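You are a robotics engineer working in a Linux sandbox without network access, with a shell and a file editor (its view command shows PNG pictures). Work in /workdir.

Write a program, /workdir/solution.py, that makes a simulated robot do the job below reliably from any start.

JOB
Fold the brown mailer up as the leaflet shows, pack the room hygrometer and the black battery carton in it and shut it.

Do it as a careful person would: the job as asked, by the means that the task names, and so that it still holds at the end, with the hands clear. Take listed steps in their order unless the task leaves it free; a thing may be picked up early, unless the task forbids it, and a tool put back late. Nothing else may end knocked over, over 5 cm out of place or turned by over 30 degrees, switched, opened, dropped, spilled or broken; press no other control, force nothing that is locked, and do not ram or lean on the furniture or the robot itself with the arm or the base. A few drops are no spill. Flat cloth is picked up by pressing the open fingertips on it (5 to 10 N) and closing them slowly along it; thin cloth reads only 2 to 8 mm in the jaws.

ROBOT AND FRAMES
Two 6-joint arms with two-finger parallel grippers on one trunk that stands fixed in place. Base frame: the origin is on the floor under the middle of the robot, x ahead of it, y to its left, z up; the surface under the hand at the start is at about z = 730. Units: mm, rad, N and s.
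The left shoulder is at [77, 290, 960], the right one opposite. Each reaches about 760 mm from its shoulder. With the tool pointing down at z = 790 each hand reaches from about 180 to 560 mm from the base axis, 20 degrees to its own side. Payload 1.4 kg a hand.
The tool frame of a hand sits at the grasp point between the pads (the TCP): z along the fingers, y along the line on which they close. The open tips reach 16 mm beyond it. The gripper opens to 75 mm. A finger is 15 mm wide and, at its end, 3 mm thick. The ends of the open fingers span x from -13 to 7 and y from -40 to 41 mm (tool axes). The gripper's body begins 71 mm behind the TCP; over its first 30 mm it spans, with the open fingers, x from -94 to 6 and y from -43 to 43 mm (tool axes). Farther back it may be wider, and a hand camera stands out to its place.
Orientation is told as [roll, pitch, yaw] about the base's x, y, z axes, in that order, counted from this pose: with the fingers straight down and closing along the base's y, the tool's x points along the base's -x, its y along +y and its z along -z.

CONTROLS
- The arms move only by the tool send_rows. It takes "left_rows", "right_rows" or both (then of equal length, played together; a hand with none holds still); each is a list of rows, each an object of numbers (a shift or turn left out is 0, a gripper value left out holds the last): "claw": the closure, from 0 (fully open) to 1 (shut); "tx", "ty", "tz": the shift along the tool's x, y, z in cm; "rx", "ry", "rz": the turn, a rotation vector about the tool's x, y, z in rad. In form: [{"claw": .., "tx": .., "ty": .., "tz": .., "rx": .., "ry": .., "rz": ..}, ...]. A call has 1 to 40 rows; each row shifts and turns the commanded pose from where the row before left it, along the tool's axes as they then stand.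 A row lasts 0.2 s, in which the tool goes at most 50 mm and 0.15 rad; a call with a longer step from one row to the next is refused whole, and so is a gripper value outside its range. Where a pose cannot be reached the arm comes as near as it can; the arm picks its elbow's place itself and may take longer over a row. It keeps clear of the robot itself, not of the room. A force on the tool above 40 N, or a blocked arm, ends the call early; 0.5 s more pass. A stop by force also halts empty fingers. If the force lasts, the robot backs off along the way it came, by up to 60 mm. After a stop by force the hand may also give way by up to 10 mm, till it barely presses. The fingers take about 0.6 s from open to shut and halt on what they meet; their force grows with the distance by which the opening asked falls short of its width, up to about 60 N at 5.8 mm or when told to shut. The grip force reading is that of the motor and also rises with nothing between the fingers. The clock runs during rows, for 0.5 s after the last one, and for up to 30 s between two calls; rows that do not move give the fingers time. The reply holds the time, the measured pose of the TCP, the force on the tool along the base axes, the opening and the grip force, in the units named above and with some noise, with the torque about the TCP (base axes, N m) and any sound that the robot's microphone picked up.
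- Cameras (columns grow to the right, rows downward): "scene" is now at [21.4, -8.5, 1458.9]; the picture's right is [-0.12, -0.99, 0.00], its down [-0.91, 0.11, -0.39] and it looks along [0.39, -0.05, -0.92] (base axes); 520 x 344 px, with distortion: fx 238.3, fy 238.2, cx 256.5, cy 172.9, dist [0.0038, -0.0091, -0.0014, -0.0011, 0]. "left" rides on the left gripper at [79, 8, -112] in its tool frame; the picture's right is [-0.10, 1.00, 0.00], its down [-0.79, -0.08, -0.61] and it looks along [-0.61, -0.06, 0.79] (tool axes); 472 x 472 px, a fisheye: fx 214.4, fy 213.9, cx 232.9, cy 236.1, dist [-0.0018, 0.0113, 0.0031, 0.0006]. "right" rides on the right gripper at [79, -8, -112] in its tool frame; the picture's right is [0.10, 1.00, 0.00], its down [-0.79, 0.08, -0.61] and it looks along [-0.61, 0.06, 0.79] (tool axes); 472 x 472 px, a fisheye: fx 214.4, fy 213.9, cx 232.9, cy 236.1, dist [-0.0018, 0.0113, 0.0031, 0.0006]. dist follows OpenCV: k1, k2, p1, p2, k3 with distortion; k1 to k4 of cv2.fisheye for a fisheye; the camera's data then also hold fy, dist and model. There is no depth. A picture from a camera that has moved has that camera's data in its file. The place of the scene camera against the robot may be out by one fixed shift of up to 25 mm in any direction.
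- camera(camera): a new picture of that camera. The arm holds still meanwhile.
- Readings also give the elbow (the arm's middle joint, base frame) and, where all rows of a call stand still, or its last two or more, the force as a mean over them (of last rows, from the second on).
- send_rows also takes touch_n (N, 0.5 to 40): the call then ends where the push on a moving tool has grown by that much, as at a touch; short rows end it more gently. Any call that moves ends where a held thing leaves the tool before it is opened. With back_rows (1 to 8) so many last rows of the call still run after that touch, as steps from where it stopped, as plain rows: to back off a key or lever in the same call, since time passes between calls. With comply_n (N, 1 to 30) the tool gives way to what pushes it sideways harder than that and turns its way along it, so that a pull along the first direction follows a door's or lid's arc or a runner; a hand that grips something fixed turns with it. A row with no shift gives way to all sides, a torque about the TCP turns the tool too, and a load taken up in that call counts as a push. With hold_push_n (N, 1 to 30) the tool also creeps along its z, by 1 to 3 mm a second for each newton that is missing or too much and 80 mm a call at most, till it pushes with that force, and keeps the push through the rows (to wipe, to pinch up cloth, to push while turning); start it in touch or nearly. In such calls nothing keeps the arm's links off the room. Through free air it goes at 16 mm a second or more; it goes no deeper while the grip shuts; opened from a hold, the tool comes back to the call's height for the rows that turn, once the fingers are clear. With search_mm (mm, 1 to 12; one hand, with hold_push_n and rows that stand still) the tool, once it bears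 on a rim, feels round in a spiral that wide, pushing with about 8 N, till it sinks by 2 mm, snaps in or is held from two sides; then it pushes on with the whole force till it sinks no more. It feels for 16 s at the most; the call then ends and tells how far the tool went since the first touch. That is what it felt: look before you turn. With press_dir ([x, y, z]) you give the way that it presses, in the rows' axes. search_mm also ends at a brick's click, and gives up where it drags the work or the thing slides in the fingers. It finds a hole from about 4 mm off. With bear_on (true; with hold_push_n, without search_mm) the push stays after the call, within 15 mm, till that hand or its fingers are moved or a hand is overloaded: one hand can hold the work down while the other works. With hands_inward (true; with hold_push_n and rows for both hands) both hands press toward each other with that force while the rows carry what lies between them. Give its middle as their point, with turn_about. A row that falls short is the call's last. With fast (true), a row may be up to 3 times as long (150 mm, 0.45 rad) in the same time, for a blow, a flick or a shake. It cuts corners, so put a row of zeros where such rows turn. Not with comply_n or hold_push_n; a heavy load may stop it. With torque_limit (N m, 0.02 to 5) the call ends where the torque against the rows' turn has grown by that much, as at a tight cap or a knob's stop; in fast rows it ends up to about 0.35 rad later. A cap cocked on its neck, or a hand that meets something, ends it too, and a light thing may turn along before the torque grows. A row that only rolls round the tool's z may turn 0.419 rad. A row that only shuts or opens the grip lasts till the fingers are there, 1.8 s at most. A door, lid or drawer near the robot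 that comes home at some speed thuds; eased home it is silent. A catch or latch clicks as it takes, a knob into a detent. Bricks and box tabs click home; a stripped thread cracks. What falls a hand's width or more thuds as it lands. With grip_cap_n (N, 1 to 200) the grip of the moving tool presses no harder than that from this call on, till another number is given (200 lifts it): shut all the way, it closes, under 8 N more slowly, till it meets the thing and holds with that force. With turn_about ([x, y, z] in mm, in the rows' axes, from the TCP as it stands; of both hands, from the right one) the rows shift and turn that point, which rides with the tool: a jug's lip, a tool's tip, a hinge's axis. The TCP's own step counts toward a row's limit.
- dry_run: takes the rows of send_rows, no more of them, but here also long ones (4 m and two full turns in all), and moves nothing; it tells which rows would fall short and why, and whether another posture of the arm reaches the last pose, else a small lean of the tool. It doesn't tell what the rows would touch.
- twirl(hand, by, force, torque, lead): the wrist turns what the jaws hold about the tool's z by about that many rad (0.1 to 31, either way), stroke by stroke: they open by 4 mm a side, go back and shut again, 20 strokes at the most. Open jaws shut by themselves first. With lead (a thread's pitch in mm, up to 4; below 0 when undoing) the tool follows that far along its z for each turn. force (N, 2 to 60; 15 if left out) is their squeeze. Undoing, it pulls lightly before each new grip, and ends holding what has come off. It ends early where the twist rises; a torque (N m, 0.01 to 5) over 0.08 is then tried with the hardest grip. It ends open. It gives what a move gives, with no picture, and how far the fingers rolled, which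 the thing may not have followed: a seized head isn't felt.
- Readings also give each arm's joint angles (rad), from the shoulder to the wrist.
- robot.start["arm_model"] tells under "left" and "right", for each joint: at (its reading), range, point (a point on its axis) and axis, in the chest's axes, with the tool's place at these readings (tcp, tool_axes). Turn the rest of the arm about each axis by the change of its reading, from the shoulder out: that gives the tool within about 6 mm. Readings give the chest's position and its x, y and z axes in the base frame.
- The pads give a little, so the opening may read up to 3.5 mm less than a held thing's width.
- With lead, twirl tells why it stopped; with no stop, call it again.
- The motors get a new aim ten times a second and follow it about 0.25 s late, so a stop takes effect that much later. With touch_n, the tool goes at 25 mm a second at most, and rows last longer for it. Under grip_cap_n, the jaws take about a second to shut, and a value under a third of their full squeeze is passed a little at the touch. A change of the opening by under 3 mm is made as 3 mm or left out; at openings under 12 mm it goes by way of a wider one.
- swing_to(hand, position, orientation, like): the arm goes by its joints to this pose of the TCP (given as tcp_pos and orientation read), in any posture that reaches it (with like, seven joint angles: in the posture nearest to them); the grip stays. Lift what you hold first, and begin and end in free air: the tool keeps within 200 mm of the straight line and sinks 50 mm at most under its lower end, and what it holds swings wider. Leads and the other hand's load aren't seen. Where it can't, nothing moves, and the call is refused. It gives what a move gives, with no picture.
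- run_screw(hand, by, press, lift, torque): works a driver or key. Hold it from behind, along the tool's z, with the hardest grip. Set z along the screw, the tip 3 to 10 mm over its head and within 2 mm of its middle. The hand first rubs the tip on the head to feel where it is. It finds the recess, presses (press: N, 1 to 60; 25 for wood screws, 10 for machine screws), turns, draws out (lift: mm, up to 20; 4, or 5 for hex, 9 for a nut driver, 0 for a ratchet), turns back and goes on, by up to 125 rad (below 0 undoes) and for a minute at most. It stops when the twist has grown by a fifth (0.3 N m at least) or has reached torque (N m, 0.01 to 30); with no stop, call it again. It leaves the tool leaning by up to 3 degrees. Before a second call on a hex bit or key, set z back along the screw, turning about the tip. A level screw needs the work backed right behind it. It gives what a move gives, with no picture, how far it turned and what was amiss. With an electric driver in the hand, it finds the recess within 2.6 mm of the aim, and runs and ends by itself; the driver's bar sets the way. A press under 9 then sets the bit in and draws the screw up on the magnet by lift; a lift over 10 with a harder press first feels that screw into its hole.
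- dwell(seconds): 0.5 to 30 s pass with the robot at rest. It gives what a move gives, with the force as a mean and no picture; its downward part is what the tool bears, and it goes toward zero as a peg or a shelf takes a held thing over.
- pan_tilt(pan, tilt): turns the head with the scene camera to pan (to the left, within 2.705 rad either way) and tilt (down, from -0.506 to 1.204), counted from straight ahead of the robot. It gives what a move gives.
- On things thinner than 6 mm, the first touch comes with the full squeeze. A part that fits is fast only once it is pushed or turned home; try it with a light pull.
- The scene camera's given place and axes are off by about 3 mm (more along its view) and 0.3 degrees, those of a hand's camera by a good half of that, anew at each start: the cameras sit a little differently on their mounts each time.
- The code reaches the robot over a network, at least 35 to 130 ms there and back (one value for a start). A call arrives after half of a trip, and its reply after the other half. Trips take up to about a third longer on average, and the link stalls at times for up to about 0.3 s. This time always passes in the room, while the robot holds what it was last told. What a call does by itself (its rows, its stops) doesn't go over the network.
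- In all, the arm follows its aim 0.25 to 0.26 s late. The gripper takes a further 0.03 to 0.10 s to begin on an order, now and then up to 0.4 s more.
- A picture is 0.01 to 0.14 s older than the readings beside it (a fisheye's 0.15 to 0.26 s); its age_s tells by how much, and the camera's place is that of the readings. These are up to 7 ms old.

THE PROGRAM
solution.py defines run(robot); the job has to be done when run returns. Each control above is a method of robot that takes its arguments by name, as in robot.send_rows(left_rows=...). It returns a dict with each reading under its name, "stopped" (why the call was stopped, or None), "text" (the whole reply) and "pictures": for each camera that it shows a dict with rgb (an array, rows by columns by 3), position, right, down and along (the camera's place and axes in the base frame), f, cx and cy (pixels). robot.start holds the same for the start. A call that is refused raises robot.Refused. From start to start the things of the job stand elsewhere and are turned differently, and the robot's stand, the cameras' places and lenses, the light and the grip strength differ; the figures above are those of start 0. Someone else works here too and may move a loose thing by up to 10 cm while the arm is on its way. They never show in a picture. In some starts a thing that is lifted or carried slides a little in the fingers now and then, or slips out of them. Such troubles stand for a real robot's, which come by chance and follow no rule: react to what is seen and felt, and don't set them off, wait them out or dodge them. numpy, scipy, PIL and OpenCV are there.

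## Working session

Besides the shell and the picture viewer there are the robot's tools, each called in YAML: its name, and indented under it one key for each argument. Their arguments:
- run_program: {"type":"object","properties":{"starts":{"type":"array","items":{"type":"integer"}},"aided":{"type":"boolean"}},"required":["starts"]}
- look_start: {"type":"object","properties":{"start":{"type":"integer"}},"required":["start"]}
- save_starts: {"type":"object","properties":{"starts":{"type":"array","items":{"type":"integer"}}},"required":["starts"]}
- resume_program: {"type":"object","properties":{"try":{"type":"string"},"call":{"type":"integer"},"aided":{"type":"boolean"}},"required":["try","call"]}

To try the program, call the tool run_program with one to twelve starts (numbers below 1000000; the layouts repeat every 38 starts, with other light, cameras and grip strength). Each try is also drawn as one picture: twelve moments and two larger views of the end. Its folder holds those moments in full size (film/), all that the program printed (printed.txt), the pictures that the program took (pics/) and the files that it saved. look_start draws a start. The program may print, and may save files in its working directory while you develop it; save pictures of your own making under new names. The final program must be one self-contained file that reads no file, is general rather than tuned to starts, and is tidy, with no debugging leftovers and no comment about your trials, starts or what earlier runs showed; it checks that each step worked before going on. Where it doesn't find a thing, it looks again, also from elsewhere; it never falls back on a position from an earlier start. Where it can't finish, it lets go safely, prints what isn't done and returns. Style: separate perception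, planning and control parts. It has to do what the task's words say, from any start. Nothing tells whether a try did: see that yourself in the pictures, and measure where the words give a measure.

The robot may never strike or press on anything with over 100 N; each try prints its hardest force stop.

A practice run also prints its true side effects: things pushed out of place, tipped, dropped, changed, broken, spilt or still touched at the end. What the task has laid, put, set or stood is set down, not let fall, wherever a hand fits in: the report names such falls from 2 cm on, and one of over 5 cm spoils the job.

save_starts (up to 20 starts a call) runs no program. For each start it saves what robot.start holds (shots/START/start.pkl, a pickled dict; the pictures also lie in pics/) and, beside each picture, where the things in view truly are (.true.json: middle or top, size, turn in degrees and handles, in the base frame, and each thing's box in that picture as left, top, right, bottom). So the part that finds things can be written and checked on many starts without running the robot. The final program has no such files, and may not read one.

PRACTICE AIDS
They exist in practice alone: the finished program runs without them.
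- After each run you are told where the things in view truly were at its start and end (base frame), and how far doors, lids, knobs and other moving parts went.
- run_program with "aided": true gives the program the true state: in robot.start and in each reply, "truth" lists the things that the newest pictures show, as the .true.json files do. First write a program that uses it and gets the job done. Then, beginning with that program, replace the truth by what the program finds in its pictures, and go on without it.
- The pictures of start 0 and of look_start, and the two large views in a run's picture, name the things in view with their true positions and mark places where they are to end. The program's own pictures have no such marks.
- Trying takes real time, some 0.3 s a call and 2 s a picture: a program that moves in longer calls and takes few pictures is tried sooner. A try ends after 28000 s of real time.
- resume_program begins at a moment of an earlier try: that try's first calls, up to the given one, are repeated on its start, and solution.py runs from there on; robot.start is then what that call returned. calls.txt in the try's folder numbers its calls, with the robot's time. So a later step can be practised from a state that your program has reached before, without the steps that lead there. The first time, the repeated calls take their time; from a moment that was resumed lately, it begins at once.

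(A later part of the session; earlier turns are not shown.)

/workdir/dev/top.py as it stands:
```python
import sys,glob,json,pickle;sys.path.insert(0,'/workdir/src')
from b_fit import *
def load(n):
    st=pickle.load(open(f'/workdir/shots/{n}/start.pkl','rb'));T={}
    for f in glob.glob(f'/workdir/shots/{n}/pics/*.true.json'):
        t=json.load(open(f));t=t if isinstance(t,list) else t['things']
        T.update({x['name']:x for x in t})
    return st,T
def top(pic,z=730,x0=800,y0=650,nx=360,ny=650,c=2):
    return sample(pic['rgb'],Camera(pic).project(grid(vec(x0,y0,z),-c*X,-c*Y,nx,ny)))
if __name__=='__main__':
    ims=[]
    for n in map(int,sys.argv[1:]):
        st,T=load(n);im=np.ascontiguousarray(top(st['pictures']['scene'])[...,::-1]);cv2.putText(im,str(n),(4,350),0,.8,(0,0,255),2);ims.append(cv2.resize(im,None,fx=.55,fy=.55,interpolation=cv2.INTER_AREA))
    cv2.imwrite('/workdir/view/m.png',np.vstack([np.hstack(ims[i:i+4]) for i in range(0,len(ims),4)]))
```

```bash
cd /workdir && cat src/dev.py && ls runs | tail -5 && sed -n '/== mark 165/,/== mark 218/p' runs/125_start3007/log.txt | cut -c1-260 | head -120
```

```text
"""development hooks: logging against the truth, marks, offline check"""
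import os,sys,glob,pickle,traceback,time
from g_job import *
import g_job,f_steps,e_control,b_fit
sys.path.insert(0,'/workdir/dev');import coll
OFF=bool(os.environ.get('OFF'))
K=Key
np.set_printoptions(precision=1,suppress=True,linewidth=200)
SHORT={'front wall':'F','back wall':'B','lid':'L','tuck flap':'T'}
for a,b in (('left','l'),('right','r')):
    SHORT.update({a+' front ear':b+'fe',a+' back ear':b+'be',a+' outer wall':b+'o',a+' wall top':b+'t',a+' inner wall':b+'i',a+' lid wing':b+'w'})
KNOWN='time_s,left_tcp_pos,left_orientation,left_force,left_mean force,left_wrist_torque,left_finger_gap,left_finger_force,left_joint angles,left_elbow,chest position,chest axes'.split(',')+['head pan, tilt']
def f3(v): return ','.join(str(int(round(x))) for x in v)
def say(*a): print(*a) if OFF else print(*a,file=open('log.txt','a'))
def site():
    fr=[f for f in traceback.extract_stack() if os.path.basename(f.filename) in('f_steps.py','g_job.py','solution.py','x.py')]
    return f'{fr[-1].name[:11]}:{fr[-1].lineno}' if fr else ''
def draw(view,x,scale=2):
    folds=folds_of(x);ev=Evidence(view,x,folds,2);cam=view.placed(x);R,t=panel_frames(folds)
    im=cv2.resize(view.rgb[...,::-1],None,fx=scale,fy=scale,interpolation=cv2.INTER_CUBIC)
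    for i,f,rr in zip(ev.strokes,ev.flat,ev.likeness):
        uv=(cam.project(np.array([f-STROKE_HALF[i]*.4,f+STROKE_HALF[i]*.4])@R[STROKE_PANEL[i]].T+t[STROKE_PANEL[i]])+.5)*scale-.5;v=rr[3:6].max()
        cv2.line(im,*(tuple(np.round(a*16).astype(int)) for a in uv),(255,0,0) if v==UNSEEN else (0,200,0) if v>.4 else (0,0,255),1,cv2.LINE_AA,4)
    return im
def hand_points(gap):
    P=[];L=[]
    for z in (-71,-86,-101,-130,-160):
        for a in np.arange(16)*np.pi/8:
            c,n=np.cos(a),np.sin(a);m=max(abs(c),abs(n))**(.6 if z>-110 else 0);P.append((-44+(50 if z>-110 else 38)*c/m,(43 if z>-110 else 38)*n/m,z));L.append('body')
    for x in np.linspace(-85,0,5):
        for y in (-25,0,25): P.append((x,y,-71));L.append('body')
    for t in np.linspace(0,1,7): P.append((-10+t*95,0,-150+t*30));L.append('cam')
    for d in np.array(np.meshgrid(*[(-13,13)]*3)).reshape(3,-1).T: P.append(vec(88,0,-120)+d);L.append('cam')
    for z in (16,0,-20,-32,-45,-58):
        for x in np.linspace(6,max(-5+(z-16)*1.0,-85),5):
            for sg in(-1,1):
                for th in (0,min(3+.23*(16-z),44-gap/2) ): P.append((x,sg*(gap/2+th),z));L.append('fin')
    return np.array(P,float),np.array(L)
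OUT={n:np.array(PANELS[n][1],np.float32) for n in NAMES}
def clearance(p,R,gap,folds,fingers):
    P,L=hand_points(gap)
    if not fingers: P,L=P[L!='fin'],L[L!='fin']
    W=p+P@R.T;T,S=panel_frames(folds);best=(W[:,2].min(),L[W[:,2].argmin()],'table')
    for k,n in enumerate(NAMES):
        loc=(W-S[k])@T[k]
        for i in np.flatnonzero(np.abs(loc[:,2])<12):
            d=np.hypot(max(0,-cv2.pointPolygonTest(OUT[n],(float(loc[i,0]),float(loc[i,1])),True)),loc[i,2])-1.4
            if d<best[0]: best=(d,L[i],n)
    return best
def arm_clearance(rig,hand,q,folds):
    P=chain(hand,q)[2];shift=rig.belief.true_pose(hand,q)[0]-chain(hand,q)[0];C=np.r_[np.linspace(P[2],P[3],8),np.linspace(P[3],P[4],3)]+shift
    W=(C-rig.belief.origin)@rig.belief.axes;T,S=panel_frames(folds);best=(99,'','')
    for k,n in enumerate(NAMES):
        loc=(W-S[k])@T[k]
        for i in np.flatnonzero(np.abs(loc[:,2])<70):
            best=min(best,(np.hypot(max(0,-cv2.pointPolygonTest(OUT[n],(float(loc[i,0]),float(loc[i,1])),True)),loc[i,2])-40,'arm',n))
    return best
class Proxy:
    """counts calls and keeps the truth"""
    def __init__(s,robot,rig): s.robot,s.rig,s.start,s.Refused=robot,rig,robot.start,getattr(robot,'Refused',Exception)
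    def __getattr__(s,name):
        def call(**kw):
            s.rig.n+=1;r=getattr(s.robot,name)(**kw);s.rig.truth(r);return r
        return call
FITS=[]
_init=Fit.__init__
def _spy(self,view,*a): _init(self,view,*a);FITS.append((self,view))
Fit.__init__=_spy
class Sure:
    def support(s,*n): return 1
class Dev(Rig):
    def __init__(s,robot):
        s.n=0;s.ang={};s.things={};s.shown={};s.tb=None;s.at='';s.hands=[];s.clear=vec(99,99,99);s.truth(robot.start);Rig.__init__(s,Proxy(robot,s))
    def truth(s,r):
        got=r.get('truth') or []
        for t in got:
            s.things[t['name']]=t
            if t['name']=='brown mailer': s.tb=t
            elif 'now' in t and t['name'].startswith('brown'): s.ang[SHORT[t['name'][13:]]]=t['now']
        names={SHORT.get(t['name'][13:]):t for t in got if 'now' in t}
        for e,w in (('fe','F'),('be','B')):
            for k in ('l'+e,'r'+e):
                if w not in names and k in names and abs(names[k]['now']-90)<12 and 'axis' in names[k]: s.ang[w]=round(deg(np.arctan2(abs(names[k]['axis'][2]),np.hypot(*names[k]['axis'][:2]))),1)
    def state(s):
        if not s.tb: return ''
        b=s.belief.axes.T@(np.array(s.tb['centre'])-s.belief.origin);new={k:round(v) for k,v in s.ang.items()}
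        o=f" box{f3(b)},y{wrapped(s.tb['yaw']-deg(s.belief.mean[2])):.0f}"+(f",t{s.tb['tilt']} " if s.tb['tilt'] else ' ')+' '.join(f'{k}={v}' for k,v in sorted(new.items()) if abs(v-s.shown.get(k,0))>1)
        s.shown.update({k:v for k,v in new.items() if abs(v-s.shown.get(k,0))>1})
        for name,t in s.things.items():
            if not name.startswith(('brown','goal')) and 'centre' in t:
                c=np.array([*t['centre'],t.get('yaw',0)],float);old=s.shown.setdefault(name,c)
                if norm(c[:3]-old[:3])>4 or abs(wrapped(c[3]-old[3]))>4:
                    s.shown[name]=c;o+=f" [{name[-6:]} {f3(s.belief.axes.T@(c[:3]-s.belief.origin))},y{wrapped(c[3]-s.belief.place[2]):.0f}"+(f",t{t['tilt']}]" if t.get('tilt') else ']')
        return o
    def play(s,keys,**kw):
        s.clear=vec(999,999,999);s.pan=(99,'','');lead=Arm.lead;swing=any(k[-1].swing for k in keys.values())
        def spy(arm,*a):
            o=lead(arm,*a);qc={h:A.loaded+A.drift*joint_play(chain(h,A.wanted)[2]) for h,A in s.arms.items()}
            s.clear=np.minimum(s.clear,[trunk_gap(arm.hand,*chain(arm.hand,qc[arm.hand])[:2])[0],coll.darm(qc['left'],qc['right']),100*joint_margin(qc[arm.hand])])
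            if OFF and os.environ.get('PC'): s.pan=min(s.pan,clearance(*s.in_box(arm.hand,a[0],np.zeros(3)),arm.gap,s.belief.folds,swing),arm_clearance(s,arm.hand,a[0],s.belief.folds))
            return o
        Arm.lead=spy
        try: Rig.play(s,keys,**kw)
        finally: Arm.lead=lead
    def send(s,rows,options):
        if OFF:
            s.n+=1;s.clicks+=1
            for h,A in s.arms.items(): A.q=A.wanted;s.reply[h+'_finger_gap']=max(A.gap,3)
            if min(s.clear*vec(1,1,2))<float(os.environ.get('CL',5)): say(site(),'clear',f3(s.clear),*(f3(s.where(h)[0]) for h in rows))
            if s.pan[0]<float(os.environ.get('PC',6)): say(site(),'PANEL',round(s.pan[0]),*s.pan[1:],*(f3(s.where(h)[0]) for h in rows))
            return
        s.hands=list(rows);s.at=site();return Rig.send(s,rows,options)
    def read(s,r):
        Rig.read(s,r);o=f'{s.n} {s.at}'
        with open('joints.pkl','ab') as f:
            for h in s.hands: A=s.arms[h];pickle.dump((s.n,s.at,h,A.wanted,A.loaded,A.drift,A.q,A.force,r[h+'_force'],solve_joints(h,*A.command)),f)
        note=[l[:400 if "reach" in l else 60] for l in r['text'].split('\n') if not (l.split(':')[0].replace('right','left') in KNOWN or 'joints allow' in l or 'stops so far' in l)]
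        for h in s.hands:
            (p,R),(p1,R1)=s.where(h),s.aim(h);a=deg(rotvec_of(R@R1.T))
            o+=f" {h[0]} {f3(p)} e{f3(p-p1)}"+(f" r{f3(a)}" if norm(a)>3 else '')+f" F{f3(s.belief.axes.T@r[h+'_force'])} g{r[h+'_finger_gap']:.0f}"+(f"/{r[h+'_finger_force']:.0f}" if r[h+'_finger_force']>2 else '')
        say(o+s.state(),f'CLEAR {f3(s.clear)}' if min(s.clear)<3 else '',note or '')
    def picture(s,name):
        if OFF: return s.robot.start['pictures'][name]
        picture=Rig.picture(s,name)
        pickle.dump(dict(name=name,pic=picture,at=site(),reply={k:v for k,v in s.reply.items() if k!='pictures'},belief=s.belief,arms=s.arms,ang=s.ang,tb=s.tb,things=s.things),open(f'pic{s.n:03d}{name[0]}.pkl','wb'));return picture
    def look(s,name,guesses=({},),picture=None,places=None):
        if OFF:
            if places: s.belief.mean[:3]=*s.tb['centre'][:2],rad(s.tb['yaw'])
            return Sure()
        sd=np.sqrt(np.diag(s.belief.covariance))[s.belief.FOLD];FITS.clear();t=time.process_time();ok=Rig.look(s,name,guesses,picture,places);f=s.belief.folds
        fit,view=max(FITS,key=lambda p:p[0].score())
        say(f"{s.n} LOOK {name[0]} q{fit.quality:.2f}{'' if ok else ' BAD'} c{fit.cost:.0f} n{len(fit.found)}"+(f" s{f3([p[0].score() for p in FITS[:5]])}" if len(FITS)>1 else '')+(f" tip {f3(s.where(name)[0])}" if name in SIDE else f' at {f3(s.belief.place)}')+s.state(),*(f'{k}~{f[k]:.0f}({s.ang.get(k,0):.0f})'+(f'/{fit.support(k):.1f}' if d>4.5 or k[1:]=='w' else '') for k,d in zip(FOLDS,sd) if d>3.9 or abs(f[k]-s.ang.get(k,f[k]))>4+3*(k[-1]=='e')))
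        cv2.imwrite(f'fit{s.n:03d}{name[0]}.jpg',draw(view,fit.x))
        return ok
def mark(job,tag):
    rig=job.rig
    if OFF: return say('==',tag,f3(rig.belief.place)) if os.environ.get('V') else None
    robot,reply=rig.robot,rig.reply;rig.robot=None;rig.reply={k:v for k,v in reply.items() if k!='pictures'}
    pickle.dump(job,open(f'state{rig.n}.pkl','wb'));rig.robot,rig.reply=robot,reply;say('== mark',rig.n,tag,f3(rig.belief.place),f"t{reply['time_s']:.0f}")
JOB=[]
def done_until(job,name): job.done=[t for _,t,_ in Job.STAGES[:[f.__name__ for f,_,_ in Job.STAGES].index(name)]]
def report(text):
    e=sys.exc_info()[1];say('!!',text[:200],[f'{f.name}:{f.lineno}' for f in traceback.extract_tb(e.__traceback__)[1:] if 'dev.py' not in f.filename][:4] if e else '')
Job.report=staticmethod(report)
def load(robot,run,n,start=None):
    job=pickle.load(open(glob.glob(f'/workdir/runs/{run:03d}_start{"*" if start is None else start}/state{n}.pkl')[0],'rb'));job.rig.robot=Proxy(robot,job.rig);JOB[:]=[job]
    if not hasattr(job.rig,'last_seen'): job.rig.last_seen={}
    if not hasattr(job.rig,'first_seen'): job.rig.first_seen=placed(BLANK,job.rig.first_place),[]
    return job
def new(robot):
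    job=Job(Dev(robot));JOB[:]=[job];return job
def marked(f,name):
    def g(*a,**k):
        mark(JOB[0],name);return f(*a,**k)
    g.__name__=name;return g
Job.STAGES=[(marked(f,f.__name__),t,u) for f,t,u in Job.STAGES]
for name in 'pinch_front press_front wedge_tuck clamp_ears crease_tuck swing_lid fold_wing put_in'.split(): setattr(g_job,name,marked(getattr(g_job,name),'  '+name))
for name in 'roll_wall seat_wall'.split(): setattr(f_steps,name,marked(getattr(f_steps,name),'  '+name))
PACKED=set()
_spot=f_steps.spot_item
_slit=f_steps.slit_shows
def slit(*a):
    r=OFF or _slit(*a);say('   slit',r);return r
f_steps.slit_shows=slit
def spot(rig,name,item,*near,picture=None):
    t=rig.things.get(item.name)
    if OFF: return vec(*t['centre'][:2],t['yaw']) if item.name not in PACKED else vec(*(rig.belief.origin+rig.belief.axes@vec(0,-7,0))[:2],rig.belief.place[2]+90)
    p=_spot(rig,name,item,*near,picture=picture)
    say(f"{rig.n} SPOT {name[0]} {item.name[-6:]}",*(['none'] if p is None else [f3(p),f"off {f3(p[:2]-t['centre'][:2])},y{wrapped(p[2]-t['yaw'],180):.0f}" if t else '']));return p
f_steps.spot_item=g_job.spot_item=spot
_best=Needs.best_place
def best(self,table,belief):
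    cost,place=_best(self,table,belief)
    if not OFF or os.environ.get('V') or cost>25: say(f'   {site()} place {f3(place)} cost {self.table_cost(table,place):.0f}+{self.reach_cost(belief,place):.0f} here {f3(belief.place)} {self.table_cost(table,belief.place):.0f}+{self.reach_cost(belief,belief.place):.0f} edge {table.edge:.0f}')
    return cost,place
Needs.best_place=best
def guard(f):
    def run(robot):
        try: f(robot);say('END',JOB[0].rig.n,' '.join(f'{k}={v:.0f}' for k,v in JOB[0].rig.ang.items()))
        except Exception as e: say('EXC',repr(e)[:200],[f'{f.name}:{f.lineno}' for f in traceback.extract_tb(e.__traceback__)[1:] if 'dev.py' not in f.filename])
    return run
124_start3031
124_start3034
124_start3037
125_start1041
125_start3007
== mark 165 first_wall 338,117,-90 t299
166 first_wall:104 l -360,-73,239 e2,-2,-1 F2,-1,-1 g75 box1,1,2,y-1   
167 hold_back_e:277 r 107,91,84 e2,0,-2 F5,-4,1 g75 box1,1,2,y-1   
168 LOOK r q0.53 c4 n116 tip 103,90,83 box-1,0,2,y0 
169 hold_back_e:279 r 104,90,42 e-1,-1,-1 F1,-2,0 g9 box-1,0,2,y0   
170 grip:18 r 103,90,42 e-2,-1,-1 F0,-2,2 g2/60 box0,0,2,y0 rbe=92  
171 hold_back_e:282 r 104,90,40 e-1,-1,-3 F-1,0,11 g2/59 box0,0,2,y0   
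172 turn_back:297 r 104,47,43 e-1,-2,-4 F1,-2,11 g2/60 box0,1,1,y-1 B=49  
173 hold_back_e:277 l -110,50,87 e2,-1,-2 F0,-3,0 g75 box0,1,1,y-1   
174 LOOK l q0.62 c4 n104 tip -109,49,88 box0,-1,1,y-2  B~49(49) rbe~93(92)
175 hold_back_e:279 l -108,48,48 e-3,-3,1 F-1,-3,0 g10 box0,-1,1,y-2 lbe=83  
176 grip:18 l -104,50,48 e1,-1,1 F-1,-4,0 g2/60 box-2,-1,2,y-2 lbe=93  
177 hold_back_e:282 l -104,51,46 e1,0,-1 F0,2,11 g2/61 box-2,-1,1,y-2   
   better_plac:20 place 350,120,-90 cost 0+0 here 341,115,-90 0+4 edge 216
!! Trouble in rolling one side wall: the right hand cannot reach far enough ['first_wall:111', 'let_go:25', 'move:196', 'play:149']
178 let_go:25 l -102,59,107 e1,1,0 F0,1,-1 g75 box-2,-1,1,y-2 lbe=81  
179 rise:41 l -102,53,117 e1,0,0 F-1,-1,-1 g75 box-2,-1,1,y-2   
180 <lambda>:44 l -364,-73,239 e1,0,0 F0,0,-1 g75 box-2,-1,1,y-2   
181 <lambda>:44 l -364,-74,227 e1,-1,-12 F1,0,-1 g75 box-2,-1,1,y-2   
182 let_go:25 r 101,-1,79 e-1,3,-2 F-3,2,-1 g75 box-3,-3,20,y-2,t16 B=17 L=-2 rbe=90 rfe=89 CLEAR 0,336,65 
183 rise:41 r 100,4,113 e-3,1,3 F0,0,-1 g75 box-3,-3,20,y-2,t16   
184 rise:41 r 594,-71,215 e491,-74,105 r-58,4,-1 F0,0,-2 g75 box-3,-3,20,y-2,t16 B=1 [mb nut -456,224,7,y0]  
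185 LOOK s q0.41 c1 n147 at 337,114,-92 box-4,1,20,y0,t16  F~88(86)/0.7 B~54(1)/0.4 ro~4(0)/0.4 rt~0(-0)/0.3 ri~0(-0)/0.5 lbe~94(80) lo~4(0)/0.6 lt~-1(1)/0.0 li~-1(0)/0.5
186 overlook:63 l -83,-41,209 e2,-1,-1 F2,3,0 g75 box-4,1,20,y0,t16 B=17  
187 LOOK l q0.43 c4 n122 s6,-25,-27,-12,-10 tip -78,-39,209 box0,2,20,y-0,t16  F~82(86)/0.7 B~57(17) ro~2(0) rt~0(-0)/0.1 ri~-0(-0)/0.4 lbe~96(80) lt~0(1)/0.3 li~1(0)/0.5
187 LOOK l q0.54 c0 n136 s11,46,44,7,9 tip -78,-40,209 box0,2,20,y-0,t16  F~82(86) B~-1(17)/0.4 rt~0(-0)/0.2 ri~-0(-0)/0.4 lbe~96(80) lt~-0(1)/0.2 li~1(0)/0.4
187 LOOK l q0.58 c1 n116 s48,48,47,39,42 tip -78,-40,209 box0,2,20,y-0,t16  F~82(86) B~-1(17) rt~0(-0)/0.1 ri~-0(-0)/0.4 lbe~96(80) lo~81(0)/0.6 lt~81(1)/0.0 li~97(0)/0.5
188 take_stock:81 l -359,-80,238 e0,-2,-2 F2,-2,-2 g75 box0,2,20,y-0,t16 B=1  
189 overlook:63 r 111,-35,207 e0,-3,-3 F3,-3,-1 g75 box0,2,20,y-0,t16 B=17  
190 LOOK r q0.50 c3 n125 s26,10,3,20,15 tip 107,-35,207 box-2,2,20,y-0,t16  F~81(86)/0.9 B~-1(17) rt~-0(-0)/0.4 ri~0(-0)/0.4 lbe~96(80) lo~82(0) lt~82(1)/0.0 li~99(0)/0.4
190 LOOK r q0.49 c1 n128 s30,30,27,-1,-1 tip 106,-35,207 box-2,2,20,y-0,t16  F~81(86) B~-1(17)/0.5 rt~-0(-0)/0.4 ri~0(-0)/0.4 lbe~96(80) lo~82(0) lt~82(1)/0.0 li~100(0)/0.4
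190 LOOK r q0.55 c0 n97 s30,30,25,20,31 tip 107,-35,207 box-2,2,20,y-0,t16  F~81(86) B~-1(17) ro~95(0)/0.6 rt~82(-0)/0.0 ri~98(-0)/0.0 lbe~96(80) lo~82(0) lt~82(1)/0.0 li~100(0)/0.4
191 take_stock:81 r 598,-49,240 e0,-2,-1 F1,3,2 g75 box-2,2,20,y-0,t16 B=1  
== mark 191 first_wall 337,116,-92 t355
192 first_wall:104 l -362,-80,238 e0,-1,-2 F2,-1,-2 g75 box-2,2,20,y-0,t16   
193 hold_back_e:277 r 101,87,80 e-2,-4,-5 F2,-2,0 g75 box-2,2,20,y-0,t16 B=17  
194 LOOK r q0.50 c2 n90 tip 103,86,79 box-2,2,20,y-0,t16  F~81(86) B~-0(17) ro~95(0) rt~82(-0)/0.0 ri~98(-0)/0.0 lbe~96(80) lo~82(0) lt~82(1)/0.0 li~101(0)/0.3
195 hold_back_e:279 r 106,92,46 e1,2,2 F-2,3,-1 g10 box-2,2,20,y-0,t16   
196 grip:18 r 106,93,46 e1,2,2 F-2,3,0 g2/60 box2,3,20,y-0,t16 rbe=93  
197 hold_back_e:282 r 107,92,43 e2,1,-1 F0,0,9 g2/60 box2,3,20,y-0,t16 ro=3  
198 turn_back:297 r 106,46,47 e1,-3,1 F1,-4,11 g2/60 box2,0,2,y-0 B=50 ro=1  
199 hold_back_e:277 l -99,50,88 e1,-1,-1 F0,-4,1 g75 box2,0,2,y-0   
200 LOOK l q0.60 c8 n91 tip -102,45,91 box-1,-6,2,y-1  B~51(50) rbe~92(93) ro~95(1) rt~85(-0)/0.0 ri~101(-0)/0.4 lbe~96(80) lo~83(0) lt~81(1)/0.0 li~101(0)/0.5
201 hold_back_e:279 l -104,48,48 e1,-2,1 F2,3,1 g10 box-1,-6,1,y-1 lbe=90  
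202 grip:18 l -104,48,48 e1,-1,1 F0,1,0 g2/60 box-1,-5,2,y-1 lbe=92  
203 hold_back_e:282 l -103,48,46 e2,-1,-1 F0,1,10 g2/60 box-1,-5,2,y-1   
   better_plac:20 place 350,120,-90 cost 0+0 here 343,113,-91 0+4 edge 216
!! Trouble in rolling one side wall: the right hand cannot reach far enough ['first_wall:111', 'let_go:25', 'move:196', 'play:149']
204 let_go:25 l -103,56,107 e-1,0,0 F0,-1,-2 g75 box-1,-5,2,y-1 lbe=81  
205 rise:41 l -103,52,116 e0,0,0 F0,0,-2 g75 box-1,-5,2,y-1   
206 <lambda>:44 l -365,-81,237 e1,-1,0 F0,-1,-2 g75 box-1,-5,2,y-1   
207 <lambda>:44 l -364,-81,229 e2,-1,-9 F1,0,0 g75 box-1,-5,2,y-1   
208 let_go:25 r 100,-3,82 e2,2,0 F-2,1,-1 g75 box-2,-6,23,y-1,t18 B=19 rbe=90 CLEAR 3,332,67 
209 rise:41 r 98,5,114 e-1,3,4 F1,1,-1 g75 box-2,-6,23,y-1,t18   
210 <lambda>:44 r 592,-62,240 e-1,-2,-1 F-1,-3,-2 g75 box-2,-6,23,y-1,t18 B=1 CLEAR 1,347,19 
211 <lambda>:44 r 592,-62,230 e-1,-2,-11 F0,0,1 g75 box-2,-6,23,y-1,t18  CLEAR 1,347,19 
212 LOOK s q0.34 c1 n92 at 331,112,-92 box-3,6,23,y0,t18  F~78(86)/0.7 B~51(1)/0.3 ro~95(1)/0.0 rt~85(-0)/0.0 ri~101(-0)/0.0 lbe~93(80) lo~80(0)/0.4 lt~81(1)/0.0 li~101(0)/0.0
213 overlook:63 l -86,-36,209 e0,-1,-1 F0,3,1 g75 box-3,6,23,y0,t18 B=19  
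214 LOOK l q0.44 c3 n91 s4,-16,-21,-4,-10 tip -83,-40,209 box-1,4,23,y1,t18  F~83(86)/0.9 B~54(19) ro~99(1)/0.4 rt~87(-0)/0.0 ri~102(-0)/0.5 lbe~94(80) lo~79(0)/0.5 lt~80(1)/0.0 li~99(0)/0.5
214 LOOK l q0.59 c1 n106 s9,46,43,8,9 tip -84,-39,209 box-1,4,23,y1,t18  B~-1(19)/0.4 ro~99(1) rt~87(-0)/0.0 ri~103(-0)/0.5 lbe~94(80) lo~80(0) lt~81(1)/0.0 li~101(0)/0.7
214 LOOK l q0.59 c2 n102 s44,45,41,37,44 tip -84,-38,209 box-1,4,23,y1,t18  B~-1(19) ro~99(1) rt~87(-0)/0.0 ri~103(-0)/0.5 lbe~94(80) lo~41(0)/0.7 lt~42(1)/0.0 li~75(0)/0.5
215 take_stock:81 l -362,-82,239 e1,-2,-1 F2,-2,-2 g75 box-1,4,23,y1,t18 B=1  
216 overlook:63 r 112,-31,208 e0,-3,-2 F3,-3,0 g75 box-1,4,23,y1,t18 B=19  
217 LOOK r q0.55 c1 n111 s38,13,10,25,16 tip 111,-31,208 box-1,4,23,y1,t18  F~82(86)/0.7 B~-1(19) ro~99(1) rt~85(-0)/0.0 ri~103(-0)/0.5 lbe~94(80) lo~40(0) lt~42(1)/0.0 li~76(0)/0.3
217 LOOK r q0.54 c1 n110 s37,37,35,12,-4 tip 111,-31,208 box-1,4,23,y1,t18  B~-1(19)/0.5 ro~99(1) rt~84(-0)/0.0 ri~103(-0)/0.5 lbe~94(80) lo~40(0) lt~42(1)/0.0 li~76(0)/0.3
217 LOOK r q0.55 c1 n109 s38,31,24,29,38 tip 111,-31,207 box-2,4,23,y0,t18  B~-1(19) ro~99(1)/0.6 rt~83(-0)/0.0 ri~102(-0)/0.5 lbe~94(80) lo~40(0) lt~42(1)/0.0 li~76(0)/0.3
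218 take_stock:81 r 598,-41,242 e2,-4,1 F2,2,1 g75 box-2,4,23,y0,t18 B=1  
== mark 218 first_wall 333,114,-92 t414
```

```bash
cd /workdir && sed -n '/== mark 218/,$p' runs/125_start3007/log.txt | cut -c1-230 | head -90
```

```text
== mark 218 first_wall 333,114,-92 t414
219 first_wall:104 l -363,-80,240 e0,-1,0 F0,0,0 g75 box-2,4,23,y0,t18   
220 hold_back_e:277 r 101,87,82 e-3,-4,-3 F4,-5,0 g75 box-2,4,23,y0,t18 B=19  
221 LOOK r q0.49 c5 n98 tip 103,84,79 box-1,3,23,y0,t18  B~-1(19) ro~98(1) rt~84(-0)/0.0 ri~103(-0)/0.4 lbe~93(80) lo~40(0) lt~43(1)/0.0 li~76(0)/0.1
222 hold_back_e:279 r 107,93,43 e2,2,0 F-3,2,0 g10 box-1,3,23,y0,t18   
223 grip:18 r 107,93,43 e2,2,0 F-1,0,0 g2/60 box2,4,23,y-1,t18 rbe=93  
224 hold_back_e:282 r 107,92,40 e2,1,-3 F2,-1,10 g2/60 box2,4,23,y-1,t18 ro=3  
225 turn_back:297 r 107,46,48 e2,-4,1 F0,-1,9 g2/60 box2,1,1,y-1 B=48 ro=1  
226 hold_back_e:277 l -101,49,88 e2,-2,-2 F0,-3,0 g75 box2,1,1,y-1   
227 LOOK l q0.60 c7 n84 tip -102,42,91 box1,-5,1,y-0  B~50(49) rbe~91(92) ro~98(1) rt~84(-0)/0.0 ri~103(-0)/0.4 lbe~93(80) lo~39(0) lt~43(1)/0.0 li~77(0)/0.4
228 hold_back_e:279 l -105,46,47 e0,-4,0 F1,2,1 g10 box1,-5,1,y-0 lbe=87  
229 grip:18 l -103,47,47 e2,-3,0 F0,2,2 g2/60 box0,-5,1,y-1 lbe=92  
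230 hold_back_e:282 l -103,47,45 e2,-3,-2 F0,2,10 g2/60 box0,-5,1,y-1   
   better_plac:20 place 350,120,-90 cost 0+0 here 340,113,-93 0+7 edge 216
231 carry:132 l -112,54,45 e2,-1,-2 F1,-1,10 g2/60 r 97,54,46 e3,-5,0 F2,-4,15 g2/60 box-7,6,2,y1   
232 LOOK l q0.59 c5 n64 tip -101,47,47 box2,-3,2,y-0  ro~98(0) rt~85(-0)/0.0 ri~102(-0)/0.5 lbe~91(93) lo~39(-0) lt~43(1)/0.0 li~77(0)/0.4
   better_plac:20 place 350,120,-90 cost 0+0 here 349,122,-92 0+0 edge 216
233 let_go:25 r 104,-5,91 e1,1,0 F-3,2,-1 g75 box2,-3,1,y1 rbe=90  
234 turn_back:297 l -100,21,28 e4,-1,1 F0,3,5 g2/60 box2,-2,1,y1 B=89  
== mark 234   clamp_ears 349,122,-92 t446
235 look_along:309 r 160,-21,120 e1,-3,-1 F2,-4,-1 g75 box2,-2,1,y1   
236 LOOK r q0.72 c2 n68 tip 155,-18,120 box-2,1,1,y0  B~88(89) ro~98(0) rt~86(-0)/0.0 ri~101(-0)/0.6 lbe~92(92) lo~38(0) lt~43(1)/0.0 li~78(0)/0.5
237 clamp_ears:323 r 107,-33,96 e2,-3,-1 F3,-2,0 g75 box-2,1,1,y0   
238 LOOK r q0.67 c2 n68 tip 108,-33,95 box-2,1,1,y0  ro~98(0) rt~87(-0) ri~100(-0) lo~38(0) lt~43(1)/0.0 li~78(0)/0.5
239 clamp_ears:324 r 104,1,15 e-1,-1,0 F2,-2,2 g40 box-2,1,1,y0   
240 LOOK r q0.62 c1 n28 tip 103,2,16 box-1,1,1,y-0  ro~98(0) rt~87(-0) ri~100(-0) lo~38(0) lt~43(1)/0.0 li~78(0)/0.0
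241 clamp_ears:326 r 106,0,4 e1,-2,1 F0,-1,9 g16 box-1,1,1,y-0   
242 grip:18 r 103,1,4 e-2,-1,1 F1,-2,9 g2/60 box-1,1,1,y-0 rfe=91  
243 clamp_ears:328 r 104,-1,3 e-1,-3,0 F-1,-2,16 g2/60 box-1,1,1,y-0   
244 let_go:25 l -105,-13,85 e-1,0,1 F1,2,0 g75 box-1,2,1,y-0 lbe=81  
245 look_along:309 l -159,-23,114 e1,-2,-2 F1,-3,-1 g75 box-1,2,1,y-0   
246 LOOK l q0.57 c10 n46 s11,0,-7 tip -156,-25,116 box-1,2,1,y0  ro~98(0) rt~88(0) ri~99(0) lbe~95(81) lo~38(-0) lt~43(1)/0.0 li~78(0)/0.3
== mark 246   roll_wall 346,119,-91 t470
247 watch_wall:352 l -261,-11,52 e0,-2,-1 F3,-2,1 g75 box-1,2,1,y0   
248 LOOK l q0.62 c1 n64 s12,37,13,1,3 tip -262,-10,52 box-1,2,1,y0  ro~98(0) rt~88(0) ri~99(0) lbe~96(81) lt~1(1)/0.3 li~-1(0)/0.8
249 reach_under:232 l -265,-8,44 e0,0,-1 F2,-2,1 g0/43 box-1,2,1,y0   
250 reach_under:234 l -268,-10,22 e2,-2,0 F2,-1,1 g0/43 box-1,2,1,y0   
251 reach_under:235 r 104,1,6 e-1,-1,2 F-2,-1,4 g2/60 box0,2,16,y0,t8 ro=8  
252 reach_under:236 l -219,-9,8 e-4,-1,-3 F-3,0,-2 g0/44 box2,4,16,y-1,t8   
253 reach_under:237 r 105,1,3 e0,-1,0 F3,-2,12 g2/60 box1,4,2,y0 li=6 lo=12 lt=6 ro=1  
254 roll_flat_w:368 r 105,1,3 e0,-1,0 F6,-5,13 g2/60 box1,4,1,y0   
255 roll_flat_w:372 l -184,-7,90 e-2,1,-3 F-5,2,-2 g11 box1,4,1,y0 li=14 lo=25 lt=39  
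256 roll_flat_w:372 l -81,-13,110 e2,-5,-2 F-2,-1,1 g67 box1,4,1,y0 li=11 lo=21 lt=106  
257 roll_flat_w:372 l -60,-13,67 e-5,-5,-9 r-2,3,1 F-4,-1,7 g73 box1,4,1,y0 lbe=105 lfe=104 lo=0 lt=157 rbe=92  
258 roll_flat_w:372 l -57,-10,48 e-1,-2,-1 F-1,3,3 g62 box1,4,1,y0   
259 roll_flat_w:372 l -67,-6,31 e2,2,2 F-1,1,-1 g41 box1,4,1,y0   
260 roll_flat_w:372 l -84,-5,21 e8,3,4 F0,-3,3 g18 box1,4,1,y0 lo=2  
261 roll_flat_w:374 r 105,2,4 e0,0,1 F-1,1,9 g2/60 box1,4,1,y0   
== mark 261   seat_wall 346,119,-91 t497
262 seat_wall:407 l -94,-5,21 e6,3,3 F-1,-1,1 g28 box1,4,1,y0 lfe=102 li=9  
263 seat_wall:410 l -95,-5,22 e10,3,4 r1,-1,-3 F3,1,2 g3/61 box0,4,2,y0 lbe=101 lfe=100 lo=0  
264 seat_wall:415 l -93,-6,24 e2,0,2 F-1,-2,-2 g4/10 box0,4,3,y0,t1   
265 seat_wall:421 l -93,-9,20 e2,-3,-2 F-1,1,9 g4/11 box0,3,1,y0   
266 seat_wall:421 l -97,-11,12 e-2,-6,-10 F-2,3,6 g4/6 box0,3,1,y0 lbe=95 lfe=96 li=0 lo=5 lt=95 CLEAR -1,85,53 
267 seat_wall:421 l -103,-22,3 e-8,-17,-19 r-5,2,0 F-1,2,8 g3/4 box0,3,1,y1 lbe=90 lfe=90 CLEAR -10,91,51 
268 seat_wall:410 l -103,-11,17 e2,-3,-1 F2,2,-1 g2/60 box0,0,2,y2 lbe=92 lfe=92  
269 seat_wall:415 l -102,-12,17 e1,0,0 F0,3,0 g3/10 box0,0,1,y2   
270 seat_wall:421 l -101,-13,15 e2,-2,-2 F0,1,8 g3/9 box0,0,1,y2   
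271 seat_wall:421 l -103,-17,7 e0,-5,-10 F0,2,6 g3/5 box0,0,1,y2  CLEAR -7,93,49 
272 seat_wall:421 l -103,-19,3 e-1,-8,-14 r-4,0,0 F1,1,10 g3/5 box0,0,1,y2  CLEAR -16,99,48 
273 seat_wall:410 l -104,-8,19 e0,0,1 F-1,-1,0 g2/60 box-2,-3,2,y3 lbe=90 lfe=90  
274 seat_wall:415 l -104,-8,19 e0,0,0 F1,1,-1 g3/10 box-2,-3,2,y3   
275 seat_wall:421 l -104,-11,16 e0,-2,-3 F0,1,9 g3/10 box-1,-3,1,y3   
276 seat_wall:421 l -106,-15,8 e-2,-6,-10 F0,1,7 g3/6 box-1,-3,1,y3 lbe=88 lfe=88 CLEAR -3,95,50 
277 seat_wall:421 l -107,-17,3 e-3,-8,-15 r-4,0,0 F1,1,7 g3/6 box-1,-3,1,y3  CLEAR -13,101,49 
278 seat_wall:410 l -107,-8,18 e-2,0,0 F-2,-1,1 g2/60 box-2,-5,2,y3   
279 seat_wall:415 l -107,-8,19 e-1,0,1 F0,1,-1 g3/10 box-2,-5,2,y3   
280 seat_wall:421 l -107,-10,16 e-1,-2,-3 F0,1,9 g3/10 box-2,-5,1,y3   
281 seat_wall:421 l -109,-14,9 e-2,-6,-10 F0,2,6 g3/6 box-2,-5,1,y3 lfe=86 CLEAR -3,97,50 
282 seat_wall:421 l -111,-16,4 e-5,-8,-15 r-3,1,0 F0,1,9 g3/6 box-2,-5,1,y3 lbe=85 lfe=84 CLEAR -13,103,49 
283 let_go:25 l -104,-30,75 e2,0,1 F-1,0,-2 g75 box-2,-6,2,y3 lbe=81  
284 rise:41 l -104,-29,111 e3,1,1 F0,-1,-2 g75 box-2,-6,2,y3   
285 <lambda>:44 l -356,-85,238 e2,-1,-2 F2,-3,-2 g75 box-2,-5,2,y3   
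286 <lambda>:44 l -354,-83,231 e5,1,-9 F-1,-1,2 g75 box-2,-5,2,y3   
287 look_along:309 l -161,-21,119 e-1,-1,-1 F0,0,2 g75 box-2,-5,2,y3   
288 LOOK l q0.71 c4 n24 s17,6,-6 tip -161,-19,119 box-2,-5,2,y3  ro~98(1) rt~88(0) ri~99(0) lbe~96(81) lo~44(5)/0.0 lt~42(94)/0.0 li~35(0)/0.6
== mark 288   roll_wall 346,119,-91 t551
289 watch_wall:352 l -260,-11,54 e0,-2,-1 F2,-1,1 g75 box-2,-5,2,y3   
290 LOOK l q0.41 c0 n25 s0,-21,-20,-4,0 tip -260,-10,54 box-2,-5,2,y3  ro~98(1) rt~88(0) ri~99(0) lbe~96(81) lo~50(5) lt~49(94)/0.0 li~51(0)/0.2
291 come_behind:357 l -151,-13,30 e-3,-5,-1 F-4,1,-1 g75 box-2,-4,1,y3 li=3 lo=7 lt=134  
292 roll_bent_w:380 l -99,-16,56 e10,-8,5 r-2,-3,0 F-3,2,-1 g75 box-2,-4,1,y3 lt=122  
293 roll_bent_w:383 l -95,-14,43 e14,-6,2 r-1,-4,-1 F-2,3,-1 g48 box-2,-4,1,y3 lt=95  
294 roll_bent_w:383 l -95,-15,33 e14,-7,0 r-1,-3,-1 F-1,-1,2 g36 box-2,-4,1,y3 lfe=78  
295 roll_bent_w:383 l -95,-14,25 e14,-6,1 r-1,-4,-1 F-1,-3,2 g19 box-2,-4,2,y3 lfe=74  
== mark 295   seat_wall 346,119,-91 t568
296 seat_wall:407 l -97,-7,20 e3,1,2 F-1,-3,2 g28 box-2,-4,2,y3 lbe=72 lfe=70  
297 seat_wall:410 l -103,-10,18 e1,-2,0 F1,2,0 g0/46 box-2,-4,2,y3 lbe=70 lfe=72  
298 seat_wall:415 l -102,-12,17 e1,-3,-1 F1,2,-1 g0/46 box-2,-4,2,y3   
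299 seat_wall:418 l -102,-12,17 e1,-3,-1 F0,1,-2 g0 box-2,-4,2,y3   
300 seat_wall:421 l -107,-32,7 e-4,-22,-11 r-4,0,0 F0,0,2 g0 box-2,-4,1,y3 lfe=50  
```

```bash
cd /workdir && sed -n '/roll_wall/,/second_wall/p' runs/125_start1041/log.txt | cut -c1-200 | head -40; cat dev/off.py; cat dev/full.py; cat dev/ed.py; cat dev/build.py
```

```text
== mark 249   roll_wall 349,64,-91 t450
250 watch_wall:352 l -264,-8,52 e-2,0,-3 F2,-2,1 g75 box-1,2,1,y0 L=-2  
251 LOOK l q0.57 c2 n67 tip -263,-6,53 box-1,3,1,y0 
252 reach_under:232 l -263,-8,45 e2,0,0 F1,-1,2 g0/44 box-1,3,1,y0   
253 reach_under:234 l -269,-7,23 e1,1,1 F3,-1,1 g0/44 box-1,3,1,y0   
254 reach_under:235 r 107,3,6 e2,1,3 F-3,1,3 g2/56 box-1,3,14,y0,t7 rbe=91 rfe=91 ro=6  
255 reach_under:236 l -217,-10,8 e-2,-2,-3 F-5,0,-2 g0/44 box2,5,14,y-1,t6   
256 reach_under:237 r 107,3,4 e2,1,2 F5,-2,12 g2/57 box1,6,1,y-1 li=6 lo=11 lt=6 rbe=93 rfe=93 ro=1  
257 roll_flat_w:368 r 105,6,5 e0,4,2 F3,0,3 g2/57 box-1,8,2,y-1   ['stopped in row 2 (right hand): the arm was blocked; the comm']
258 roll_flat_w:368 l -216,-7,9 e-1,1,-2 F-3,1,-3 g0/43 r 105,5,4 e0,3,2 F7,-2,14 g2/57 box-1,8,1,y-1   
259 roll_flat_w:372 l -178,-8,94 e3,0,1 F-3,2,-2 g11 box-1,8,1,y-1 li=8 lo=47 lt=9  
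260 roll_flat_w:372 l -77,-16,114 e6,-8,1 F-3,-1,3 g66 box-1,8,1,y-1 lbe=90 li=14 lo=90 lt=21  
261 roll_flat_w:372 l -56,-16,73 e-1,-8,-4 F-3,1,5 g72 box-1,8,1,y-1 li=12 lt=75  
262 roll_flat_w:372 l -55,-15,49 e1,-7,0 F0,-1,1 g62 box-1,8,1,y-1 li=15 lt=98  
263 roll_flat_w:372 l -67,-12,32 e3,-4,4 F-1,-2,1 g41 box-1,8,1,y-1 li=42  
264 roll_flat_w:372 l -84,-10,24 e8,-2,7 r-1,-3,0 F-5,-4,6 g22/38 box-1,8,1,y-1 li=65 lt=96  
265 roll_flat_w:374 r 105,6,4 e0,4,2 F-2,2,10 g2/57 box-1,8,1,y-1   
== mark 265   seat_wall 348,64,-91 t478
266 seat_wall:407 l -93,-10,22 e7,-2,4 F1,-1,1 g28 box-1,8,1,y-1 li=61  
267 seat_wall:410 l -100,-10,23 e4,-2,5 F2,1,2 g8/40 box-1,8,1,y-1 li=111 lt=69  
268 seat_wall:415 l -99,-11,24 e1,-1,1 F0,1,-3 g8/39 box-1,8,2,y0   
269 seat_wall:418 l -99,-12,25 e1,-2,2 F0,1,-1 g10/5 box-1,8,2,y0 li=109  
270 seat_wall:421 l -99,-14,22 e1,-4,-1 F0,1,7 g10/5 box-1,8,1,y0   
271 seat_wall:421 l -100,-17,14 e0,-7,-8 F0,1,8 g10/7 box-1,8,1,y0  CLEAR -2,100,61 
272 seat_wall:421 l -101,-19,8 e-1,-8,-15 r-3,-1,0 F2,1,7 g10/7 box-1,8,1,y0  CLEAR -10,107,60 
273 seat_wall:410 l -102,-10,20 e2,-2,2 F0,0,1 g8/32 box-3,5,2,y1 li=111 rbe=91 rfe=91  
274 seat_wall:415 l -101,-11,21 e1,0,1 F-1,3,-2 g8/33 box-3,5,2,y1   
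275 seat_wall:418 l -101,-12,21 e1,-1,1 F0,4,1 g9/11 box-3,5,2,y1   
276 seat_wall:421 l -101,-13,19 e1,-3,-1 F0,1,7 g9/11 box-3,5,1,y1 li=109 lt=71  
277 seat_wall:421 l -102,-14,16 e0,-4,-4 F-1,0,13 g9/12 box-3,5,1,y1 li=100 lt=80 CLEAR -2,101,60 ['heard: click, click']
278 leave_wall:450 l -102,-9,112 e3,-1,2 F1,0,-1 g75 box-3,5,2,y1   
279 LOOK l q0.71 c3 n47 tip -106,-9,110 box-6,4,2,y1 
280 let_go:25 r 102,-36,97 e1,2,1 F1,1,-2 g75 box-6,4,1,y1   
== mark 280 second_wall 349,61,-91 t515
== mark 284   roll_wall 350,60,-90 t521
285 watch_wall:352 r 261,-11,52 e2,-3,-3 F0,0,1 g75 box-2,3,2,y0   
286 LOOK r q0.62 c5 n77 tip 258,-11,51 box-3,3,2,y0 
287 reach_under:232 r 264,-6,45 e-1,2,0 F-1,-2,1 g0/44 box-3,3,2,y0   
288 reach_under:234 r 269,-11,22 e-1,-3,0 F-1,-2,2 g0/44 box-3,3,2,y0   
289 reach_under:235 l -107,-9,14 e0,-2,0 F1,3,3 g8/56 box-5,3,18,y0,t9   
import os,sys;os.environ['OFF']='1';sys.path.insert(0,'/workdir/src')
from dev import *
from top import load as shot
class Fake:
    Refused=KeyError
    def __init__(s,n):
        s.start,T=shot(n);s.start['truth']=list(T.values())
        for f in sorted(glob.glob("/workdir/runs/*_start*/pic003s.pkl")):
            if int(f.split('_start')[1].split('/')[0])%38==n: s.start['pictures']['scene']=pickle.load(open(f,'rb'))['pic']
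    def pan_tilt(s,**k): return {}
f_steps.grip=g_job.grip=lambda *a,**k:None
Dev.torque=lambda s,h:np.zeros(3)
_pick=f_steps.pick
def pick(rig,*a):
    g=Dev.gap;Dev.gap=lambda s,h:53
    try: return _pick(rig,*a)
    finally: Dev.gap=g;PACKED.add(a[1].name)
g_job.pick=pick
_measure=f_steps.measure
def measure(rig,hand,name,*a): return _measure(rig,hand,name,*((68,) if name=='F' and a[0]>40 and a[0]<60 else a))
f_steps.measure=measure
_seat=g_job.seat_wall
for n in map(int,sys.argv[1:]):
    say('#',n);PACKED.clear();t=time.time()
    guard(lambda r:new(r).run())(Fake(n))
import sys; sys.path.insert(0,'/workdir/src')
from dev import *
@guard
def run(robot):
    new(robot).run()
def sub(p,*pairs):
    p='/workdir/src/'+p;s=open(p).read()
    for a,b in zip(pairs[::2],pairs[1::2]):
        assert s.count(a)==1,(p,a,s.count(a))
        s=s.replace(a,b)
    open(p,'w').write(s)

def cut(p,a,b,new):
    p='/workdir/src/'+p;s=open(p).read();assert s.count(a)==1,a;i=s.index(a);j=s.index(b,i) if b else len(s);open(p,'w').write(s[:i]+new+s[j:])
import re,sys
parts=[open(f'/workdir/src/{n}.py').read() for n in 'a_geometry b_fit c_find d_plan e_control f_steps g_job'.split()]
text='\n\n'.join(re.sub(r'^from [a-g]_\w+ import \*\n+','',p,flags=re.M).strip('\n')+'\n' for p in parts)
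open(sys.argv[1] if len(sys.argv)>1 else '/workdir/solution.py','w').write(text)
print(len(text.split('\n')),'lines')
```

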